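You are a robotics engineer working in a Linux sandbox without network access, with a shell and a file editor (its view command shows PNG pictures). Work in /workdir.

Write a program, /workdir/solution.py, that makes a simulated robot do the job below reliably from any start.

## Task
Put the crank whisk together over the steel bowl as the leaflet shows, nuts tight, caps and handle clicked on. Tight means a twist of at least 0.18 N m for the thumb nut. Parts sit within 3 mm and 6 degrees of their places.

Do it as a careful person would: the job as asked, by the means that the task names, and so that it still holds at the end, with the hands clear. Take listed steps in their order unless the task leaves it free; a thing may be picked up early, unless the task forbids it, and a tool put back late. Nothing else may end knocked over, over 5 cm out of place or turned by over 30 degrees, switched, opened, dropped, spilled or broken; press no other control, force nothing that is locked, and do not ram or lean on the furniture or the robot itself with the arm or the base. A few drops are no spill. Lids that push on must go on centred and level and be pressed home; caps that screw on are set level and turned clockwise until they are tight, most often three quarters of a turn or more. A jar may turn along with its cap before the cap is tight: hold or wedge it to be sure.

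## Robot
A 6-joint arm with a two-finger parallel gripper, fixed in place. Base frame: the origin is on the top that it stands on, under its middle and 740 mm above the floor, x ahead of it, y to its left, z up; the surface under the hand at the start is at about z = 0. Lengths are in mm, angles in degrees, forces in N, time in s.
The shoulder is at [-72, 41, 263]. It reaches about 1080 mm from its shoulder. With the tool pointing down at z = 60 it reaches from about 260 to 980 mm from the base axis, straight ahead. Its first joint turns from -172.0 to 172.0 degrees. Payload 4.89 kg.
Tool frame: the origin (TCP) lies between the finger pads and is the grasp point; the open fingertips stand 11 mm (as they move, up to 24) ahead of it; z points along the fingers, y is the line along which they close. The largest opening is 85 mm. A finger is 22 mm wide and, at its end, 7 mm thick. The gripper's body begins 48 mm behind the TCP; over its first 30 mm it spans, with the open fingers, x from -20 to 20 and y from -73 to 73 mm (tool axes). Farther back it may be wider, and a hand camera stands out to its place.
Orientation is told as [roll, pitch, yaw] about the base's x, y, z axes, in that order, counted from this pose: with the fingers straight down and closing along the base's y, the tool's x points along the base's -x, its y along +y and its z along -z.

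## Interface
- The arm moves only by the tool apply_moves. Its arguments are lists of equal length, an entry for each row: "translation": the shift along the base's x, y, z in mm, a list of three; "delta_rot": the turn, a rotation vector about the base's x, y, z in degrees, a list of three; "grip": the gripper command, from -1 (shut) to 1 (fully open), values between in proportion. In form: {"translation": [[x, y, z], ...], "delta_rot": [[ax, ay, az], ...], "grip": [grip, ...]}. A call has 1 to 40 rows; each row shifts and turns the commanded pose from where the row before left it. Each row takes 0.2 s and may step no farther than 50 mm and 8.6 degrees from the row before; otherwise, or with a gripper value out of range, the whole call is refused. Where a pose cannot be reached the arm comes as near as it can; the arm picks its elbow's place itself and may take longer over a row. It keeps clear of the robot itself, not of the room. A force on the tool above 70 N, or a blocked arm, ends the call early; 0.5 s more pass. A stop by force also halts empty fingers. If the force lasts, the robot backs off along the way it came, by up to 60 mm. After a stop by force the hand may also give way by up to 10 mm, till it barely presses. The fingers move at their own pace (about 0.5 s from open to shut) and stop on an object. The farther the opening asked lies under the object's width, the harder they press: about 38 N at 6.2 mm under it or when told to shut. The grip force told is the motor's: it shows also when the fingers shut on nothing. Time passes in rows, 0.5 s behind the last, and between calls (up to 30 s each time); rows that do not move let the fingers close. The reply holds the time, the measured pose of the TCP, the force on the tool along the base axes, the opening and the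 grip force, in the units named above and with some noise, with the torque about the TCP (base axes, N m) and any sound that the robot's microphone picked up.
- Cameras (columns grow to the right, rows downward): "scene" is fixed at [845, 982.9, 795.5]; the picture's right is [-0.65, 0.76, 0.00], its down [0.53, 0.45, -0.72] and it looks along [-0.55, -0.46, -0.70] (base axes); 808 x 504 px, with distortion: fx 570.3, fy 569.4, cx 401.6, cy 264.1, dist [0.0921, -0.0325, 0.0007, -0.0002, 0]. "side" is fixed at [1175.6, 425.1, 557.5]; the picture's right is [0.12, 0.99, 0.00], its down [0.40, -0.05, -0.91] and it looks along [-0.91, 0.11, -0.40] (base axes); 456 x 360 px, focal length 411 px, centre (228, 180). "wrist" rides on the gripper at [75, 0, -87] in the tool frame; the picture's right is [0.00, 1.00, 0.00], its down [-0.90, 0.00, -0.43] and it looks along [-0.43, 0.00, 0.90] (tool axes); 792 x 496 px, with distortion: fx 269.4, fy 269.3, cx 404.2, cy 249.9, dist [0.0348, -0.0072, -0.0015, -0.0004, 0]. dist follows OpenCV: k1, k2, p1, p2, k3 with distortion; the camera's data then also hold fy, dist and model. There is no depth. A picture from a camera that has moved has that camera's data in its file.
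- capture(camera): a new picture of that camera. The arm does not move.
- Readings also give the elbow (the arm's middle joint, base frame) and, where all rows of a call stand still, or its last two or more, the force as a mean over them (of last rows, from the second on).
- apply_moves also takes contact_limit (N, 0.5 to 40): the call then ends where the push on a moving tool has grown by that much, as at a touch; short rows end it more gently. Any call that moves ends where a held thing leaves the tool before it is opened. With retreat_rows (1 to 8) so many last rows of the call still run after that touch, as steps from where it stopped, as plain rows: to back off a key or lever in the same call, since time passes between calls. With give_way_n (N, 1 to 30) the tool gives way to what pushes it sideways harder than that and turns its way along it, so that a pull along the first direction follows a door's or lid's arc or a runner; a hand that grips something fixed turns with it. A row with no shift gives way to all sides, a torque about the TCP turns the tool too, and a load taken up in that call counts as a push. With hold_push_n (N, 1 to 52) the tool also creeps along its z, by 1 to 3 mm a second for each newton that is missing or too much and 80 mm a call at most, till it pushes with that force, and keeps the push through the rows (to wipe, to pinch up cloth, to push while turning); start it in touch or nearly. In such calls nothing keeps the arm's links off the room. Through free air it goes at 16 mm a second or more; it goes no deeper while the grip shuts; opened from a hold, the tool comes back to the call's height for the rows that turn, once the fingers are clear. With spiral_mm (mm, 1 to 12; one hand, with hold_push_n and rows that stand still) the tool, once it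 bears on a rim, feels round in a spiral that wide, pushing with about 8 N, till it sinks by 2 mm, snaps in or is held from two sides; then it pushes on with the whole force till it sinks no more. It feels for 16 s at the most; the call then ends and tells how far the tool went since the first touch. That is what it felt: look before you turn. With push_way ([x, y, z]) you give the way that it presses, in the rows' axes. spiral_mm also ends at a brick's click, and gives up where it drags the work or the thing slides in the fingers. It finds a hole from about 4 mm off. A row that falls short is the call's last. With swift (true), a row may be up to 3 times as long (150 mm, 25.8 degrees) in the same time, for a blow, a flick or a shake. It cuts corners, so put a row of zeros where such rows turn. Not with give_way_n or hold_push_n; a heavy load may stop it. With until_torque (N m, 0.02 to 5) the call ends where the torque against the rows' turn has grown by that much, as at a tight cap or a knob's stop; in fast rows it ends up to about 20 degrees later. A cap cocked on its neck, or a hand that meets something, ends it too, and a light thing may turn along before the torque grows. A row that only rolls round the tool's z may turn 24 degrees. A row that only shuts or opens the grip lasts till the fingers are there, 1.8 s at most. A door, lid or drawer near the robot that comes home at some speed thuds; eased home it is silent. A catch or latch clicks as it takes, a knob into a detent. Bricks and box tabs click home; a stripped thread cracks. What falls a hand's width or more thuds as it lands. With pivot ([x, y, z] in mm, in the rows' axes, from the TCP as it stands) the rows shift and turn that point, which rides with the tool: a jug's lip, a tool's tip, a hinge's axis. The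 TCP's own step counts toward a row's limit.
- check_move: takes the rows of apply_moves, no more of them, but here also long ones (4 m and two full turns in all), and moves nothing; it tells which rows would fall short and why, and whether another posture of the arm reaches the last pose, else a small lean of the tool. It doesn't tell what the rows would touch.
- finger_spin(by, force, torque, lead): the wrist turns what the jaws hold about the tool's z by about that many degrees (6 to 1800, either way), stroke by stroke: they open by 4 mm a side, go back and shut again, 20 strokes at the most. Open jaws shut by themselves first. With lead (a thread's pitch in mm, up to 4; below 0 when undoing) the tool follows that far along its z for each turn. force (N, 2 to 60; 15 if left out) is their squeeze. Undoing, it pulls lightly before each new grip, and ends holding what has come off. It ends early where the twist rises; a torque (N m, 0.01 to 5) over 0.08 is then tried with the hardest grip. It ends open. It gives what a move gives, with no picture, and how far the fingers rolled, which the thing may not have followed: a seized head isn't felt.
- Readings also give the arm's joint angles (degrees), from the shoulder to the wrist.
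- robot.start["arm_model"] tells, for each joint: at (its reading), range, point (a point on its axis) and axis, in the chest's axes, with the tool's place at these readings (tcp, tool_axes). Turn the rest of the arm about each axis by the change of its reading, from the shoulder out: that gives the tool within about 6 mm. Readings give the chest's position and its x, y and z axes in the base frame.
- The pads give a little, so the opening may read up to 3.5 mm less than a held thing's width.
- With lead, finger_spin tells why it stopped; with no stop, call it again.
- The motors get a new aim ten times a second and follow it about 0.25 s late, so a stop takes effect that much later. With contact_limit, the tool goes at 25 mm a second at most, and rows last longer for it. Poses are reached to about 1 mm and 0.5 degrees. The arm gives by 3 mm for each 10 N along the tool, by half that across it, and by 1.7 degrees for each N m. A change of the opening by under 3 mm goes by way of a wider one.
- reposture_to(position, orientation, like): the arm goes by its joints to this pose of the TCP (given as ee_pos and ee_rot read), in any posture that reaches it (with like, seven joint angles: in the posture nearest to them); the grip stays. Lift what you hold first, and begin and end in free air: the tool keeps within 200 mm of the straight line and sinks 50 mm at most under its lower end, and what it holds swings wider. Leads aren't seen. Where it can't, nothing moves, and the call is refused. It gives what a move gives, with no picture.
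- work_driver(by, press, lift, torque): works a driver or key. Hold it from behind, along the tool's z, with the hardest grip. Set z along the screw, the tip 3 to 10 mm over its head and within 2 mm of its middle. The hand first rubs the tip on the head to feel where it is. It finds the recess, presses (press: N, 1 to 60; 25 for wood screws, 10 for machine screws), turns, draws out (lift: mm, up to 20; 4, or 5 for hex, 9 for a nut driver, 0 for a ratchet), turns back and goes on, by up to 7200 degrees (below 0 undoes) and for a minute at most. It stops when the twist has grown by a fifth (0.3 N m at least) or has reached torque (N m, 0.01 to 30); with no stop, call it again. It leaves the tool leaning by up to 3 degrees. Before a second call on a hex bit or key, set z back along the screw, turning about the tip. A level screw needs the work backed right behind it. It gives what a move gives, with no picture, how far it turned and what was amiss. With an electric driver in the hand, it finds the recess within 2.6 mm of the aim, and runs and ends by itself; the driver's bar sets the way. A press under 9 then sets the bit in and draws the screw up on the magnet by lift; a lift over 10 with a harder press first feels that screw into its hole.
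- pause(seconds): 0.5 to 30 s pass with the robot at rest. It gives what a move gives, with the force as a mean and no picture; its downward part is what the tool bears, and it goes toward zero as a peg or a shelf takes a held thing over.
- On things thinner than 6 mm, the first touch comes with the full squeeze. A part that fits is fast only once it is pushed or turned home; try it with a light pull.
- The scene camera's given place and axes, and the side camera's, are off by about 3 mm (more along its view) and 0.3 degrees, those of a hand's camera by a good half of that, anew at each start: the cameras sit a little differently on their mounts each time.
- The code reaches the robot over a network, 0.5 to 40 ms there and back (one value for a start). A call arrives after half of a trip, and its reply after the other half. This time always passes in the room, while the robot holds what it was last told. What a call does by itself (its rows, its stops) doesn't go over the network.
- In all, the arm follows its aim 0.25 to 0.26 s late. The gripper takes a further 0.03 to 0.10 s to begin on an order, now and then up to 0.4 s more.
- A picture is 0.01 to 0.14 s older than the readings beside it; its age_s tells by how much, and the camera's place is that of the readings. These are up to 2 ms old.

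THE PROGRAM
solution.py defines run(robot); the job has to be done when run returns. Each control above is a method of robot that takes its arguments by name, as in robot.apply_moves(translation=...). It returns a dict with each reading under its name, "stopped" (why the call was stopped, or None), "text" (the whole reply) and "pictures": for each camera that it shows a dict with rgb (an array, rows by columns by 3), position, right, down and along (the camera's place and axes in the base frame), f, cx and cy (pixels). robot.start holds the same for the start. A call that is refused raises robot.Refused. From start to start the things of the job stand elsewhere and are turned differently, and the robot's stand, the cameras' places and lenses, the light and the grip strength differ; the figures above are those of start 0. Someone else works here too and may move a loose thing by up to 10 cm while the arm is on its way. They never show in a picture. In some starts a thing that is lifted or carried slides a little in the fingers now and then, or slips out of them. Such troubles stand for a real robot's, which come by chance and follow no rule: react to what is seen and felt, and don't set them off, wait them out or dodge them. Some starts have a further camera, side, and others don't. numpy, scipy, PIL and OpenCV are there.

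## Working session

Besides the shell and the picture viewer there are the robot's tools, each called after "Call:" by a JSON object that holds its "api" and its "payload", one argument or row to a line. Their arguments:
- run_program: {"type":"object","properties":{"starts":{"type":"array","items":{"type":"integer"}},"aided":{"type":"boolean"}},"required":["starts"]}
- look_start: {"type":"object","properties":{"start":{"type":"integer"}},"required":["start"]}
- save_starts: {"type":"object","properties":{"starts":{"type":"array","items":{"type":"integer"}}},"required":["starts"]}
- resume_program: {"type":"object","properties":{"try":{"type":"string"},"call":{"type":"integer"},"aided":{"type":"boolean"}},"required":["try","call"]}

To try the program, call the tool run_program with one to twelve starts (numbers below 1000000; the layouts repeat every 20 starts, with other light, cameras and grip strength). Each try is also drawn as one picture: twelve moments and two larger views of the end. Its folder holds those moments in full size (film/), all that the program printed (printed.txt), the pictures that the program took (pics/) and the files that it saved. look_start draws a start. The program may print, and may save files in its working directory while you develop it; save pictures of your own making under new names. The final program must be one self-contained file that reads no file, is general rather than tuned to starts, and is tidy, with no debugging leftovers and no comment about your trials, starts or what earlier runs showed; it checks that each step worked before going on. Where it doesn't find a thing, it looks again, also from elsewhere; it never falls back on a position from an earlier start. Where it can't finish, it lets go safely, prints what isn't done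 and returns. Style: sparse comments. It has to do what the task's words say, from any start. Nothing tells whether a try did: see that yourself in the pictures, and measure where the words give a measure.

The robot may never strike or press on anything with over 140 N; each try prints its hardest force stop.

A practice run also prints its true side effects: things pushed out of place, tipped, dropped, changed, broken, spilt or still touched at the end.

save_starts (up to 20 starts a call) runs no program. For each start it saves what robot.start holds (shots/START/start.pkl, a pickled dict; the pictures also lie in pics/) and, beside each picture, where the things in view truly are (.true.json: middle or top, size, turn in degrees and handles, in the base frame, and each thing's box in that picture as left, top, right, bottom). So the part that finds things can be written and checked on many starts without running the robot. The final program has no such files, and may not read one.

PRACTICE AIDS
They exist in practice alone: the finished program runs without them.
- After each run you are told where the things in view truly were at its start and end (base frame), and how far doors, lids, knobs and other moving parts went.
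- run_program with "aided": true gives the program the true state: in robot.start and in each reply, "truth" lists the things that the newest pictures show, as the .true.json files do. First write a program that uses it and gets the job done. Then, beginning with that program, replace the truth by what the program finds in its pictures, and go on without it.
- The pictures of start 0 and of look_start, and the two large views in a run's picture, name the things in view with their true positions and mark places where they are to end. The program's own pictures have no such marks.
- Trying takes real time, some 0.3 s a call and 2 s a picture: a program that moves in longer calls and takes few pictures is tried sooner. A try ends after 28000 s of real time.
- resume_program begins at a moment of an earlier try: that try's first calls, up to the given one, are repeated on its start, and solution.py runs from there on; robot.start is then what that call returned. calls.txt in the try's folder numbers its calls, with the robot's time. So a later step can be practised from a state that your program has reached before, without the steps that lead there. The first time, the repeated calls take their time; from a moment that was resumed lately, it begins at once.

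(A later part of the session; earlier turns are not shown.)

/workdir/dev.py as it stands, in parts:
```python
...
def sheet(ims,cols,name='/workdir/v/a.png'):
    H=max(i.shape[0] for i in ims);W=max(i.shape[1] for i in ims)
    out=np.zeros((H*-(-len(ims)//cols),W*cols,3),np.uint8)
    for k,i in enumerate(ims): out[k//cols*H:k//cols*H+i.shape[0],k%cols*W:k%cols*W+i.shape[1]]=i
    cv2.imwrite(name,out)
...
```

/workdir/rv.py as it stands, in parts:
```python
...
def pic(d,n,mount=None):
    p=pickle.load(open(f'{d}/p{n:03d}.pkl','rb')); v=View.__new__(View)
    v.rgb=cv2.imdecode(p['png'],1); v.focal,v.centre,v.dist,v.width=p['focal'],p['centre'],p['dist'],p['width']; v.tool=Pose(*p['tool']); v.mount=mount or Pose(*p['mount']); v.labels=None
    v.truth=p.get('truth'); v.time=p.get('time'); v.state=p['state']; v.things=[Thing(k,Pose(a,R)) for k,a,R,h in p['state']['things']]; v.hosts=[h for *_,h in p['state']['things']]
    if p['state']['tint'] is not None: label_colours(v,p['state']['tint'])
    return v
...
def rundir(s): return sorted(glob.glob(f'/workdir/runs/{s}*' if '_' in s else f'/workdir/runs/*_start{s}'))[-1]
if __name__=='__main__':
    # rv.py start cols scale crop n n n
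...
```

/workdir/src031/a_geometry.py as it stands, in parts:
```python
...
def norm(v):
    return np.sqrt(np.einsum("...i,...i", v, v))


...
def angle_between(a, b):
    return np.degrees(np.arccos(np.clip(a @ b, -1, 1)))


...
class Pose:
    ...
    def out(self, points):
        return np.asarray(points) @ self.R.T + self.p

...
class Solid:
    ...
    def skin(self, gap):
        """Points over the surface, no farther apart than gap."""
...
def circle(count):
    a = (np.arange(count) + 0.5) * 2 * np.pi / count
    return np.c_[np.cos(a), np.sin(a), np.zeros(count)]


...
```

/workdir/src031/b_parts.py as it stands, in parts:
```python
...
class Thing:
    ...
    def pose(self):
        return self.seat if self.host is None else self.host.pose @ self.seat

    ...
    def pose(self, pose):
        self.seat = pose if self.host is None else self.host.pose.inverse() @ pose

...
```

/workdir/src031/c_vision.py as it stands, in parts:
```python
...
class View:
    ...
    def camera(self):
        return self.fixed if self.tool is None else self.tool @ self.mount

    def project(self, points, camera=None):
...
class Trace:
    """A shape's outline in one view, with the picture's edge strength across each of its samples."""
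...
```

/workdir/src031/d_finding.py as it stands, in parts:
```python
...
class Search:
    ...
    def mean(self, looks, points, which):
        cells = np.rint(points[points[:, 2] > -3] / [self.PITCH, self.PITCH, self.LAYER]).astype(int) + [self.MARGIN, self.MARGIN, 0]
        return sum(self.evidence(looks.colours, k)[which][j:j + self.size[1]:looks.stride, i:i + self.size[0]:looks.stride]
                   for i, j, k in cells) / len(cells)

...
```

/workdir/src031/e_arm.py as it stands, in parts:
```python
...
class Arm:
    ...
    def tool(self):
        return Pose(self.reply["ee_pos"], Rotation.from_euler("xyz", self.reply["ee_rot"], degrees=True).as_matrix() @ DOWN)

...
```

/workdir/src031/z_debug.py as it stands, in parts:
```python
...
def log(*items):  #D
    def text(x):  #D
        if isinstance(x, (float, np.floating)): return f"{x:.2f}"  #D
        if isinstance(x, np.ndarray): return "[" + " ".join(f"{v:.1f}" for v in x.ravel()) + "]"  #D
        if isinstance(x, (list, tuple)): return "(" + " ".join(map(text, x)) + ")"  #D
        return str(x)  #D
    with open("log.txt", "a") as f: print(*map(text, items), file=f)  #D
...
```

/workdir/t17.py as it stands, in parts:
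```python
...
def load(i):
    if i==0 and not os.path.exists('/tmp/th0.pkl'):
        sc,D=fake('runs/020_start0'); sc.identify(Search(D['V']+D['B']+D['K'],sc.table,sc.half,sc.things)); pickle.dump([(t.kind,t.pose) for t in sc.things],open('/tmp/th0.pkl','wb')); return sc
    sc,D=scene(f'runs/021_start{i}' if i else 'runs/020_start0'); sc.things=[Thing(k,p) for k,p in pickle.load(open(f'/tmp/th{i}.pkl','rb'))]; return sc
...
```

View /workdir/v/b.png

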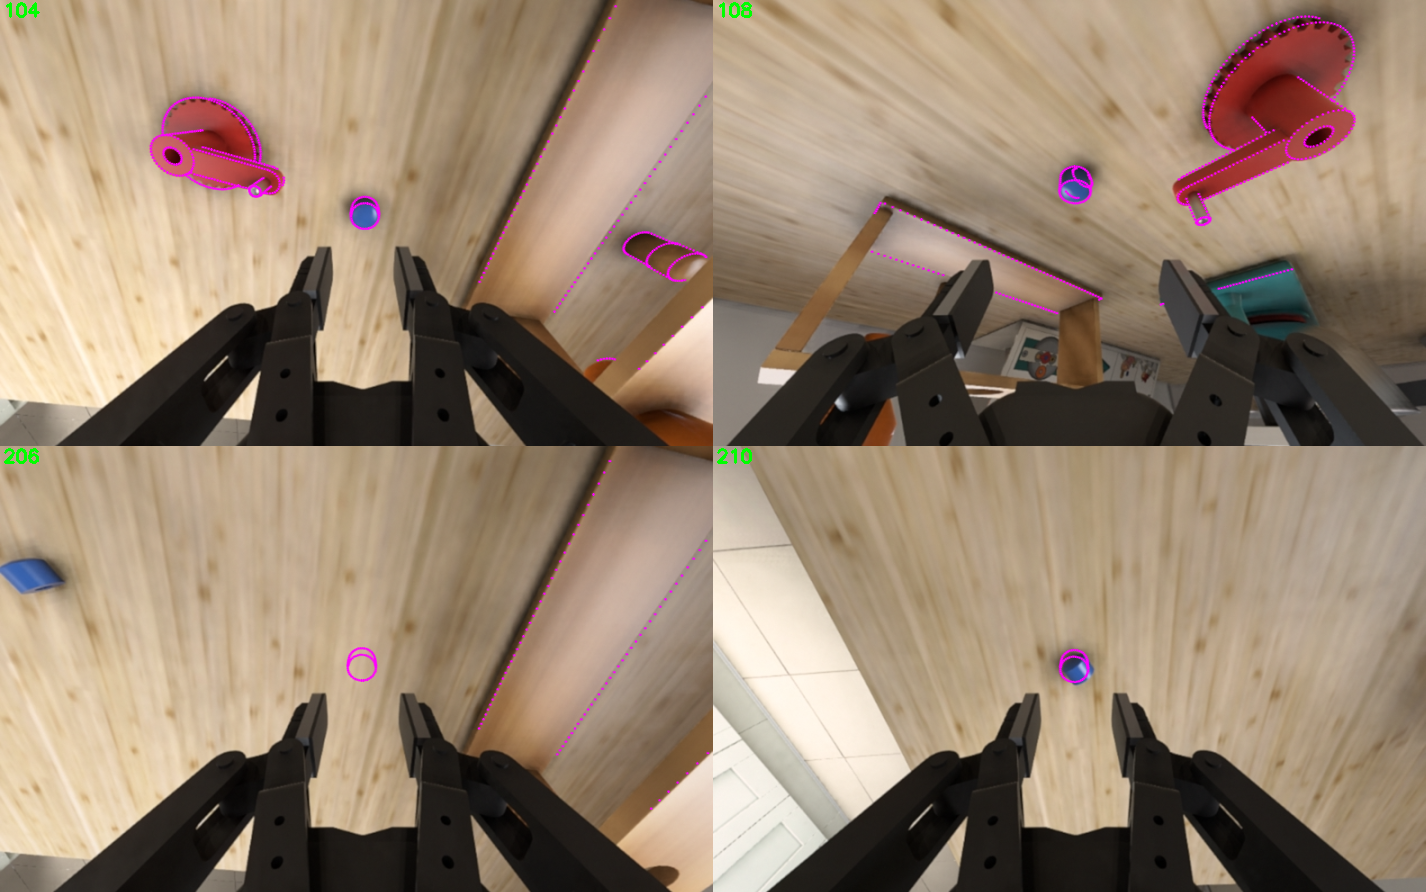

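View /workdir/v/a.png

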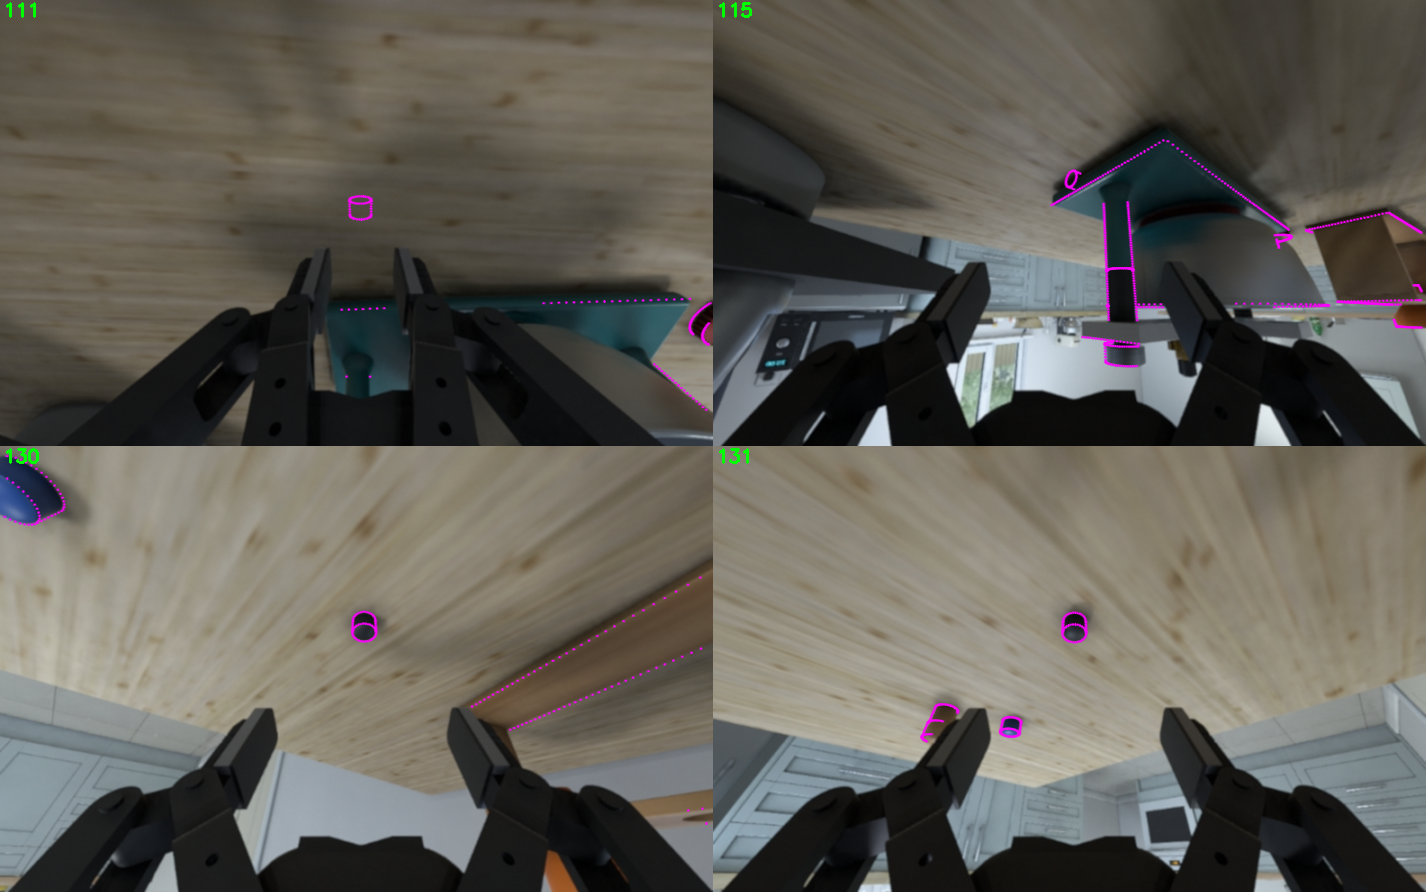

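```bash
cd /workdir && cat > t59.py <<'E'
from rv import *
import re
ims=[]
for d in sorted(glob.glob('runs/02[6-9]_*')+glob.glob('runs/03*')):
    try: L=open(d+'/log.txt').read().splitlines()
    except: continue
    last=0
    for i,l in enumerate(L):
        if l.startswith('   pic'): last=int(l.split()[1])
        m=re.match(r'  examine (.*?) \(\((\S+) (\S+)\) \((\S+) (\S+)\)',l)
        if m:
            nxt=[x for x in L[i+1:i+14] if x.startswith(('  confirm','  width','TROUBLE','   askew'))][:3]
            print(d[5:],last,m[1],m[2],m[3],'/',m[4],m[5],'|',' '.join(' '.join(x.split()[:1]+x.split()[-2:]) for x in nxt)[:90])
E
python3 t59.py | awk '{ if ($0 !~ /gear|crank|funnel/) print }' | cut -c1-150 | head -120
```

```text
027_start0 42 spacer 90.00 0.92 / 90.00 0.87 | confirm 0.0] 0.83 width 22.40 22
027_start0 52 spacer 0.00 0.76 / 90.00 0.21 | confirm 0.0] 0.76 width 21.70 22
027_start11 47 spacer 90.00 0.84 / 90.00 0.77 | confirm 0.0] 0.89 width 20.50 22
027_start11 56 spacer 0.00 0.88 / 90.00 0.39 | confirm 0.0] 0.93 width 21.00 22
027_start11 73 nut 0.00 0.58 / 90.00 0.24 | askew 0.3] 0.60 confirm 0.0] 0.50 width 28.70 28
027_start14 45 spacer 90.00 0.85 / 90.00 0.85 | confirm 0.0] 0.83 width 20.70 22
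027_start14 55 spacer 0.00 0.76 / 90.00 0.32 | confirm 0.0] 0.93 width 20.90 22
027_start14 72 nut 0.00 0.48 / 90.00 0.28 | askew 0.7] 0.66 confirm 0.0] 0.75 width 28.10 28
027_start15 65 spacer 90.00 0.75 / 90.00 0.73 | confirm 0.0] 0.97 width 21.50 22
027_start15 75 spacer 0.00 0.81 / 90.00 0.18 | confirm 0.0] 0.76 width 21.70 22
027_start15 92 nut 90.00 0.63 / 90.00 0.62 | confirm 0.0] 0.74 width 29.40 28 confirm 0.0] 0.70
027_start15 102 nut 0.00 0.65 / 180.00 0.28 | TROUBLE take it confirm 0.0] 0.72 width 27.80 28
027_start15 111 nut 0.00 0.64 / 180.00 0.27 | confirm 0.0] 0.60 width 29.60 28 confirm 0.0] 0.71
027_start16 55 spacer 90.00 0.78 / 90.00 0.78 | confirm 0.0] 0.98 width 21.70 22 TROUBLE the fingers
027_start16 63 spacer 90.00 0.80 / 90.00 0.78 | confirm 0.0] 0.81 width 20.50 22
027_start16 69 spacer 90.00 0.61 / 90.00 0.59 | confirm 0.0] 0.92 width 20.30 22
027_start16 75 spacer 90.00 0.94 / 90.00 0.92 | confirm 0.0] 0.95 width 20.40 22
027_start16 81 spacer 0.00 0.91 / 90.00 0.28 | confirm 0.0] 0.96 width 20.40 22
027_start16 91 spacer 0.00 0.71 / 90.00 0.27 | confirm 0.0] 0.78 width 20.20 22
027_start16 115 nut 180.00 0.62 / 0.00 0.38 | confirm 0.0] 0.71 width 28.90 28
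027_start16 125 nut 90.00 0.21 / 90.00 0.20 | askew 2.2] 0.24 confirm 0.0] 0.16 askew 1.2] 0.78
027_start16 132 nut 0.00 0.60 / 90.00 0.38 | askew 1.2] 0.78 TROUBLE it was confirm 0.0] 0.86
027_start19 45 spacer 90.00 0.77 / 90.00 0.75 | confirm 0.0] 0.90 width 20.40 22
027_start19 55 spacer 0.00 0.80 / 90.00 0.27 | confirm 0.0] 0.81 width 22.00 22
027_start19 72 nut 90.00 0.44 / 90.00 0.37 | askew -0.9] 0.51 confirm 0.0] 0.79 width 29.60 28
027_start19 82 nut 0.00 0.58 / 90.00 0.28 | askew 0.8] 0.68 confirm 0.0] 0.86 width 27.50 28
027_start3 45 spacer 0.00 0.85 / 90.00 0.26 | confirm 0.0] 0.77 width 21.10 22
027_start3 71 nut 0.00 0.64 / 90.00 0.33 | confirm 0.0] 0.78 width 0.20 28 TROUBLE grasp missed
027_start3 79 nut 0.00 0.61 / 90.00 0.32 | TROUBLE it was confirm 0.0] 0.79 width 27.70 28
027_start3 127 cap 90.00 0.80 / 90.00 0.79 | confirm 0.0] 0.65 width 16.20 16
027_start3 139 cap 90.00 0.84 / 90.00 0.84 | confirm 0.0] 0.99 width 16.00 16 askew 2.4] 0.98
027_start3 145 cap 180.00 0.57 / 0.00 0.57 | askew 2.4] 0.98 confirm 0.0] 0.98 width 14.70 16
027_start3 156 cap 90.00 0.49 / 90.00 0.49 | askew 1.6] 0.52 TROUBLE go in confirm 0.0] 0.94
027_start3 165 cap 90.00 0.16 / 90.00 0.12 | askew -1.1] 0.17 confirm 0.0] 0.11 TROUBLE it was
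027_start3 172 cap 90.00 0.74 / 90.00 0.73 | TROUBLE it was confirm 0.0] 0.98 width 15.60 16
027_start3 178 cap 180.00 0.56 / 0.00 0.56 | askew 2.2] 0.98 confirm 0.0] 0.97 width 15.50 16
027_start3 189 cap 180.00 0.59 / 0.00 0.59 | askew 2.3] 0.97 TROUBLE go in confirm 0.0] 0.99
027_start3 198 cap 90.00 0.55 / 90.00 0.51 | askew -0.5] 0.54 confirm 0.0] 0.96 width 15.30 16
027_start3 204 cap 90.00 0.75 / 90.00 0.75 | confirm 0.0] 0.99 width 16.20 16
027_start3 210 cap 180.00 0.95 / 0.00 0.95 | confirm 0.0] 0.97 width 15.70 16
027_start3 285 handle 90.00 0.33 / 90.00 0.33 | askew 1.7] 0.38
027_start3 300 handle 90.00 0.42 / 90.00 0.35 | askew -0.9] 0.52 confirm 0.0] 0.54 width 24.50 23
027_start3 306 handle 90.00 0.28 / 90.00 0.24 | askew -1.2] 0.28 confirm 0.0] 0.14 askew -1.3] 0.65
027_start3 313 handle 90.00 0.47 / 90.00 0.39 | askew -1.3] 0.65 TROUBLE it was confirm 0.0] 0.65
027_start3 319 handle 90.00 0.35 / 90.00 0.19 | askew 0.0] 0.36 confirm 0.0] 0.38 width 20.80 23
027_start3 325 handle 180.00 0.33 / 0.00 0.23 | askew 3.5] 0.43 confirm 0.0] 0.61 width 24.70 23
027_start3 331 handle 90.00 0.55 / 90.00 0.37 | askew -1.3] 0.63 confirm 0.0] 0.49 width 24.40 23
027_start3 337 handle 0.00 0.60 / 180.00 0.37 | confirm 0.0] 0.67 width 24.40 22.50
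027_start3 350 blue cap 180.00 0.93 / 0.00 0.93 | confirm 0.0] 0.95 width 21.10 21
027_start4 22 cap 90.00 0.52 / 90.00 0.51 | askew -8.9] 0.48
027_start4 55 spacer 90.00 0.76 / 90.00 0.74 | confirm 0.0] 0.88 width 21.80 22
027_start4 65 spacer 90.00 0.61 / 90.00 0.59 | askew -0.9] 0.68 confirm 0.0] 0.58 width 20.30 22
027_start4 71 spacer 0.00 0.80 / 90.00 0.28 | confirm 0.0] 0.71 width 20.30 22
027_start4 87 nut 180.00 0.47 / 0.00 0.34 | askew -0.0] 0.47 confirm 0.0] 0.73 width 29.40 28
027_start4 95 nut 0.00 0.64 / 180.00 0.28 | confirm 0.0] 0.71 width 28.00 28
027_start4 105 nut 90.00 0.32 / 90.00 0.24 | askew -0.5] 0.37 confirm 0.0] 0.33 confirm 0.0] 0.38
027_start4 112 nut 90.00 0.41 / 90.00 0.20 | askew -1.0] 0.46 confirm 0.0] 0.41 width 28.10 28
027_start4 118 nut 90.00 0.39 / 90.00 0.30 | askew -1.0] 0.46 confirm 0.0] 0.35 width 27.90 28
027_start4 124 nut 90.00 0.33 / 90.00 0.29 | askew -1.1] 0.45 confirm 0.0] 0.46 confirm 0.0] 0.37
027_start4 131 nut 90.00 0.37 / 90.00 0.31 | askew -0.9] 0.45 confirm 0.0] 0.36 width 27.80 28
027_start4 137 nut 90.00 0.33 / 90.00 0.31 | askew -1.0] 0.44
030_start20 100 cap 90.00 0.76 / 90.00 0.75 | confirm 0.0] 0.98 width 15.60 16
030_start20 110 cap 90.00 0.81 / 90.00 0.80 | confirm 0.0] 0.98 width 15.80 16 askew -0.4] 0.29
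030_start20 116 cap 90.00 0.28 / 90.00 0.27 | askew -0.4] 0.29 confirm 0.0] 0.22 TROUBLE it was
030_start20 123 cap 90.00 0.88 / 90.00 0.87 | TROUBLE it was confirm 0.0] 0.99 width 15.50 16
030_start20 129 cap 0.00 0.99 / 180.00 0.99 | confirm 0.0] 0.98 width 15.80 16
030_start32 60 nut 0.00 0.60 / 90.00 0.34 | confirm 0.0] 0.75 width 29.00 28
030_start34 59 nut 0.00 0.71 / 180.00 0.45 | confirm 0.0] 0.96 width 27.20 28 confirm 0.0] 0.96
030_start34 73 nut 0.00 0.73 / 90.00 0.31 | confirm 0.0] 0.84 width 28.30 28
030_start34 111 cap 90.00 0.60 / 90.00 0.58 | askew -0.3] 0.58 confirm 0.0] 0.95 width 15.80 16
030_start34 121 cap 90.00 0.46 / 90.00 0.46 | askew -0.2] 0.56 confirm 0.0] 0.88 width 15.40 16
030_start34 127 cap 90.00 0.82 / 90.00 0.80 | confirm 0.0] 0.98 width 15.50 16 askew 0.1] 0.16
030_start34 133 cap 90.00 0.14 / 90.00 0.14 | askew 0.1] 0.16 confirm 0.0] 0.15 askew -0.6] 0.51
030_start34 140 cap 90.00 0.50 / 90.00 0.48 | askew -0.6] 0.51 TROUBLE it was confirm 0.0] 0.81
030_start34 146 cap 90.00 0.26 / 90.00 0.26 | askew 2.6] 0.32 confirm 0.0] 0.21 askew 2.5] 0.93
030_start34 153 cap 90.00 0.50 / 90.00 0.49 | askew 2.5] 0.93 TROUBLE it was confirm 0.0] 0.89
030_start34 164 cap 90.00 0.50 / 90.00 0.48 | askew 0.8] 0.54 TROUBLE go in confirm 0.0] 0.54
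030_start34 173 cap 90.00 0.18 / 90.00 0.17 | askew 2.2] 0.17 confirm 0.0] 0.12 TROUBLE it was
030_start34 180 cap 0.00 0.98 / 180.00 0.98 | TROUBLE it was confirm 0.0] 0.97 width 15.70 16
030_start39 52 spacer 0.00 0.92 / 90.00 0.30 | confirm 0.0] 0.98 width 21.70 22
031_start41 63 nut 0.00 0.62 / 90.00 0.33 | confirm 0.0] 0.76 width 27.80 28
031_start41 113 cap 90.00 0.74 / 90.00 0.73 | confirm 0.0] 0.98 width 15.60 16
031_start41 123 cap 90.00 0.21 / 90.00 0.20 | askew 1.3] 0.23 confirm 0.0] 0.11 TROUBLE it was
031_start41 130 cap 90.00 0.79 / 90.00 0.79 | TROUBLE it was confirm 0.0] 0.99 width 14.90 16
031_start41 136 cap 0.00 0.55 / 180.00 0.55 | askew 2.4] 0.95 confirm 0.0] 0.98 width 14.70 16
031_start41 144 cap 90.00 0.52 / 90.00 0.47 | askew 2.0] 0.60 confirm 0.0] 0.83 width 15.20 16
031_start41 150 cap 90.00 0.85 / 90.00 0.83 | confirm 0.0] 0.99 width 14.90 16 askew 2.4] 0.95
031_start41 156 cap 180.00 0.55 / 0.00 0.55 | askew 2.4] 0.95 confirm 0.0] 0.98 width 14.60 16
031_start41 169 cap 0.00 0.98 / 180.00 0.98 | confirm 0.0] 0.97 width 15.90 16
031_start44 110 cap 0.00 0.74 / 180.00 0.74 | confirm 0.0] 0.00 width 21.00 16 TROUBLE grasp missed
031_start44 117 cap 90.00 0.59 / 180.00 0.59 | askew 0.7] 0.70 confirm 0.0] 0.00 width 21.00 16
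031_start44 124 cap 0.00 0.72 / 180.00 0.72 | confirm 0.0] 0.00 width 20.90 16 TROUBLE grasp missed
031_start44 131 cap 90.00 0.66 / 90.00 0.61 | confirm 0.0] 0.42 width 22.10 21.50 confirm 0.0] 0.58
031_start44 143 cap 180.00 0.97 / 0.00 0.97 | confirm 0.0] 0.87 width 16.10 16
031_start44 149 cap 90.00 0.78 / 90.00 0.78 | confirm 0.0] 0.99 width 14.80 16 askew -0.1] 0.13
031_start44 155 cap 90.00 0.16 / 180.00 0.13 | askew -0.1] 0.13 confirm 0.0] 0.19 TROUBLE it was
031_start44 162 cap 90.00 0.90 / 90.00 0.90 | TROUBLE it was confirm 0.0] 0.95 width 15.40 16
031_start44 168 cap 90.00 0.51 / 90.00 0.47 | askew 2.1] 0.68 TROUBLE way there confirm 0.0] 0.43
031_start44 174 cap 0.00 0.55 / 180.00 0.55 | askew 2.3] 0.97 confirm 0.0] 0.97 width 15.20 16
031_start44 180 cap 90.00 0.77 / 90.00 0.74 | confirm 0.0] 0.97 width 15.70 16
031_start44 186 cap 0.00 0.91 / 180.00 0.91 | confirm 0.0] 0.89 width 15.80 16
031_start44 229 blue cap 90.00 0.42 / 90.00 0.40 | askew -1.9] 0.46 confirm 0.0] 0.73 width 20.70 21
031_start44 235 blue cap 90.00 0.78 / 90.00 0.77 | confirm 0.0] 0.98 width 21.00 21 askew 0.2] 0.54
031_start44 241 blue cap 90.00 0.42 / 90.00 0.41 | askew 0.2] 0.54 confirm 0.0] 0.70 width 20.70 21
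031_start44 247 blue cap 90.00 0.76 / 90.00 0.76 | confirm 0.0] 0.98 width 20.80 21
031_start44 253 blue cap 0.00 0.93 / 180.00 0.93 | confirm 0.0] 0.89 width 20.90 21
031_start46 22 nut 90.00 0.08 / 90.00 0.07 | askew 0.5] 0.06
031_start46 24 cap 180.00 0.24 / 0.00 0.24 | askew -7.5] 0.24 askew 4.4] 0.43
031_start46 27 cap 90.00 0.39 / 90.00 0.29 | askew 4.4] 0.43
031_start46 116 cap 0.00 0.34 / 180.00 0.34 | askew -1.7] 0.35 TROUBLE it was
031_start46 131 cap 180.00 0.97 / 0.00 0.97 | confirm 0.0] 0.97 width 15.90 16
031_start46 137 cap 90.00 0.73 / 90.00 0.71 | confirm 0.0] 0.93 width 14.80 16 askew 1.9] 0.69
031_start46 143 cap 0.00 0.50 / 180.00 0.50 | askew 1.9] 0.69 confirm 0.0] 0.96 width 15.80 16
031_start46 154 cap 180.00 0.55 / 0.00 0.55 | askew 2.5] 0.81 TROUBLE go in confirm 0.0] 0.96
031_start46 163 cap 90.00 0.14 / 90.00 0.12 | askew 0.7] 0.10 confirm 0.0] 0.15 TROUBLE it was
031_start46 170 cap 90.00 0.87 / 90.00 0.86 | TROUBLE it was confirm 0.0] 0.97 width 14.90 16
031_start46 176 cap 90.00 0.43 / 90.00 0.42 | askew -1.1] 0.53 confirm 0.0] 0.89 width 15.20 16
031_start46 182 cap 90.00 0.29 / 90.00 0.28 | askew -0.8] 0.43 confirm 0.0] 0.89 width 15.80 16
031_start46 188 cap 90.00 0.87 / 90.00 0.87 | confirm 0.0] 0.96 width 14.90 16 askew -0.1] 0.50
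031_start46 194 cap 90.00 0.50 / 90.00 0.50 | askew -0.1] 0.50 confirm 0.0] 0.47 width 16.10 16
```

```bash
cd /workdir && grep -h -o '"name": "\(axle cap\|crank knob\|spindle cap\|[a-z ]*handle[a-z ]*\)"[^}]*' -r shots --include=*.true.json | sed 's/"centre[^]]*\]//' | cut -c1-200 | sort | uniq | head -0; python3 - <<'E'
import glob,json,collections
S=collections.defaultdict(set)
for f in glob.glob('/workdir/shots/*/pics/*.true.json')+glob.glob('/workdir/shots/*/*.true.json'):
    T=json.load(open(f)); T=T if isinstance(T,list) else T.get('things',T)
    for t in T: S[t['name']].add((tuple(t.get('size',())),tuple(t.get('foot_top_z',()))))
for k,v in S.items(): print(k,list(v)[:2])
E
cat > t60.py <<'E'
from rv import *
def crop(d,n,kind,after=1,r=22,sz=260,ov=False):
    v=pic(d,n); st=pic(d,n+after)
    ts=[t for t,h in zip(st.things,st.hosts) if t.kind==kind and h is None] or [t for t in v.things if t.kind==kind]
    t=min(ts,key=lambda t:norm(t.pose.p-v.tool.p)); c=t.skin.mean(0); u=v.project(c); s=r*v.focal[0]/norm(c-v.camera.p)*1.1
    M=np.float32([[sz/2/s,0,sz/2-u[0]*sz/2/s],[0,sz/2/s,sz/2-u[1]*sz/2/s]])
    im=cv2.warpAffine(v.rgb[...,::-1],M,(sz,sz),flags=cv2.INTER_CUBIC); im=(255*(im/255.)**0.6).astype(np.uint8).copy()
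    if ov:
        for q in Trace(v,t.shape,t.pose,[],1,True).pixel: cv2.circle(im,tuple(np.rint(M@[*q,1]).astype(int).tolist()),1,(255,0,255),-1)
    cv2.putText(im,f'{d[-2:]} {n} t{t.pose.tilt:.0f}',(3,16),0,.5,(0,255,0),1); return im
if __name__=='__main__':
    L=[('031_start41',(111,112,113,114),'cap'),('031_start41',(134,135,136,137),'cap'),('031_start41',(167,168,169,170),'cap'),('031_start44',(233,234,235,236),'blue cap'),('031_start44',(251,252,253,254),'blue cap')]
    sheet([crop('runs/'+d,n,k,max(ns[2]+1-n,0)) for d,ns,k in L for n in ns],4)
E
python3 t60.py
```

```text
whisk stand [((310.0, 140.0, 158.0), (0.0, 158.0))]
bowl ring [((112.0, 112.0, 11.0), (0.0, 11.0))]
footed steel bowl [((199.0, 199.0, 103.0), (0.0, 103.0))]
gear bridge [((294.0, 113.0, 73.0), (0.0, 73.0))]
spacer [((22.0, 22.0, 40.0), (0.0, 40.0))]
wire whisk [((50.0, 50.0, 131.0), (-17.0, 61.0)), ((50.0, 50.0, 131.0), (-10.0, 61.0))]
small gear [((27.0, 27.0, 18.0), (0.0, 18.0))]
crank gear [((84.0, 55.0, 63.0), (0.0, 63.0))]
sugar funnel [((58.0, 58.0, 63.0), (84.0, 147.0))]
thumb nut [((30.0, 30.0, 16.0), (0.0, 16.0))]
spindle cap [((16.0, 16.0, 14.0), (0.0, 14.0))]
```

View /workdir/v/a.png

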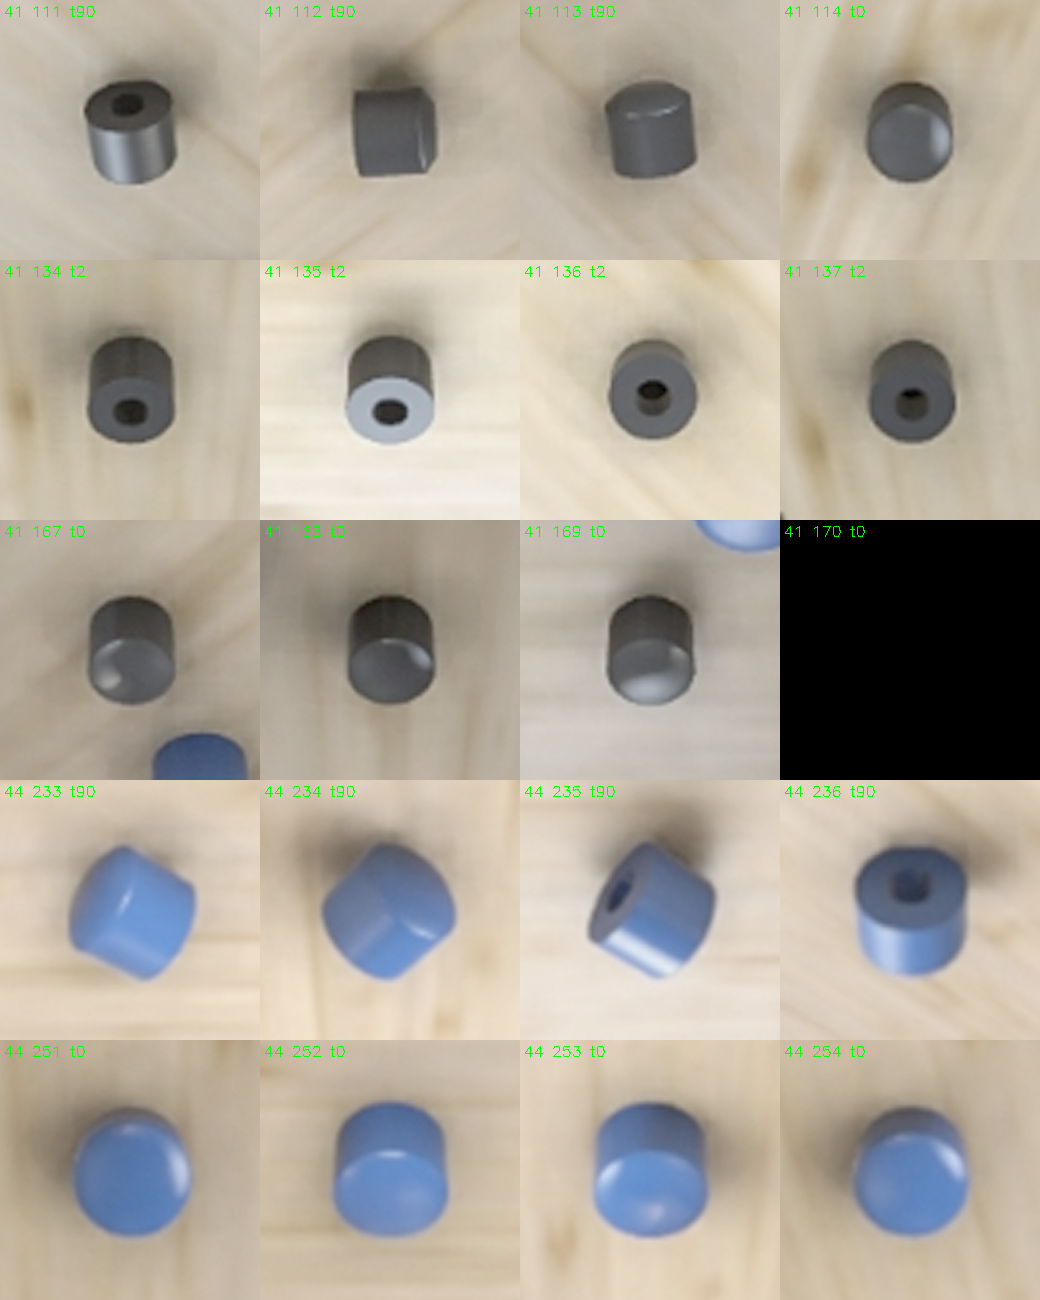

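```bash
cd /workdir && grep -v candidate runs/031_start41/log.txt | sed -n '/pic 113$/,/pic 137$/p' | grep -v "^   pic" | cut -c1-140; cat > t61.py <<'E'
from t60 import *
def held(d,n,sz=260):
    v=pic(d,n); c=v.tool.out(14*Z); u=v.project(c); s=32*v.focal[0]/norm(c-v.camera.p)
    M=np.float32([[sz/2/s,0,sz/2-u[0]*sz/2/s],[0,sz/2/s,sz/2-u[1]*sz/2/s]])
    im=cv2.warpAffine(v.rgb[...,::-1],M,(sz,sz),flags=cv2.INTER_CUBIC); im=(255*(im/255.)**0.6).astype(np.uint8).copy()
    for t in v.things:
        if norm(t.pose.p-c)<40:
            for q in Trace(v,t.shape,t.pose,[],1,True).pixel: cv2.circle(im,tuple(np.rint(M@[*q,1]).astype(int).tolist()),1,(255,0,255),-1)
    cv2.putText(im,f'{d[-2:]} {n} l{angle_between(v.tool.axis,-Z):.0f}',(3,16),0,.5,(0,255,0),1); return im
if __name__=='__main__':
    ims=[held('runs/031_start41',n) for n in (115,116,119,120)]+[held('runs/031_start44',n) for n in (145,146,151,152)]+[held('runs/031_start46',n) for n in (133,134,159,160)]
    ims+=[crop('runs/027_start3',n,'handle',max(m+1-n,0),30,ov=n==m) for m in (300,325,337) for n in (m-2,m-1,m,m+1)][:8]
    sheet(ims,4)
E
python3 t61.py
```

```text
  examine cap ((90.00 0.74) (90.00 0.73) (90.00 0.67) (90.00 0.65) (0.00 0.49))
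  plan cap 0.00 0.00 16 34 1.93 ([0.0 0.0 40.0])
  confirm [872.4 330.2 0.0] [0.3 -0.0 0.0] 0.98
  width 15.60 16
   held [0.3 0.0 0.0] 0.71
  in hand 0.05 0.68
   ! call 345 None heard: snap
   at [0.5 0.4 0.5] [-1.7 -0.6 5.4]
   share 1.00
== cap 0 1170.80 143.34
  plan cap 90.00 60.00 16 34 16.57 ([0.0 0.0 40.0])
  confirm [577.4 206.6 7.7] [-0.5 -0.1 0.0] 0.98
  width 14.60 16
   held [-1.1 0.0 0.6] 0.86
  in hand 0.04 0.87
  examine cap ((90.00 0.21) (90.00 0.20) (90.00 0.17) (90.00 0.15) (90.00 0.15))
   askew 90.88 [-0.1 -0.0 1.3] 0.23
  confirm [589.4 -14.0 0.0] [0.0 0.0 0.0] 0.11
  gone ()
  examine cap ((90.00 0.79) (90.00 0.79) (90.00 0.79) (90.00 0.79) (90.00 0.43))
TROUBLE it is not where it was 
== cap 1 1235.10 159.57
  plan cap 90.00 45.00 16 34 17.02 ([0.0 0.0 40.0])
  confirm [602.3 -17.7 7.7] [-0.0 0.1 0.0] 0.99
  width 14.90 16
   held [-0.3 0.0 -0.3] 0.66
  in hand -0.43 0.50
  examine cap ((0.00 0.55) (180.00 0.55) (90.00 0.54) (90.00 0.51) (90.00 0.50))
   askew 1.58 [0.6 0.1 2.4] 0.95
  plan cap 1.58 0.00 16 34 1.84 ([0.0 0.0 40.0])
```

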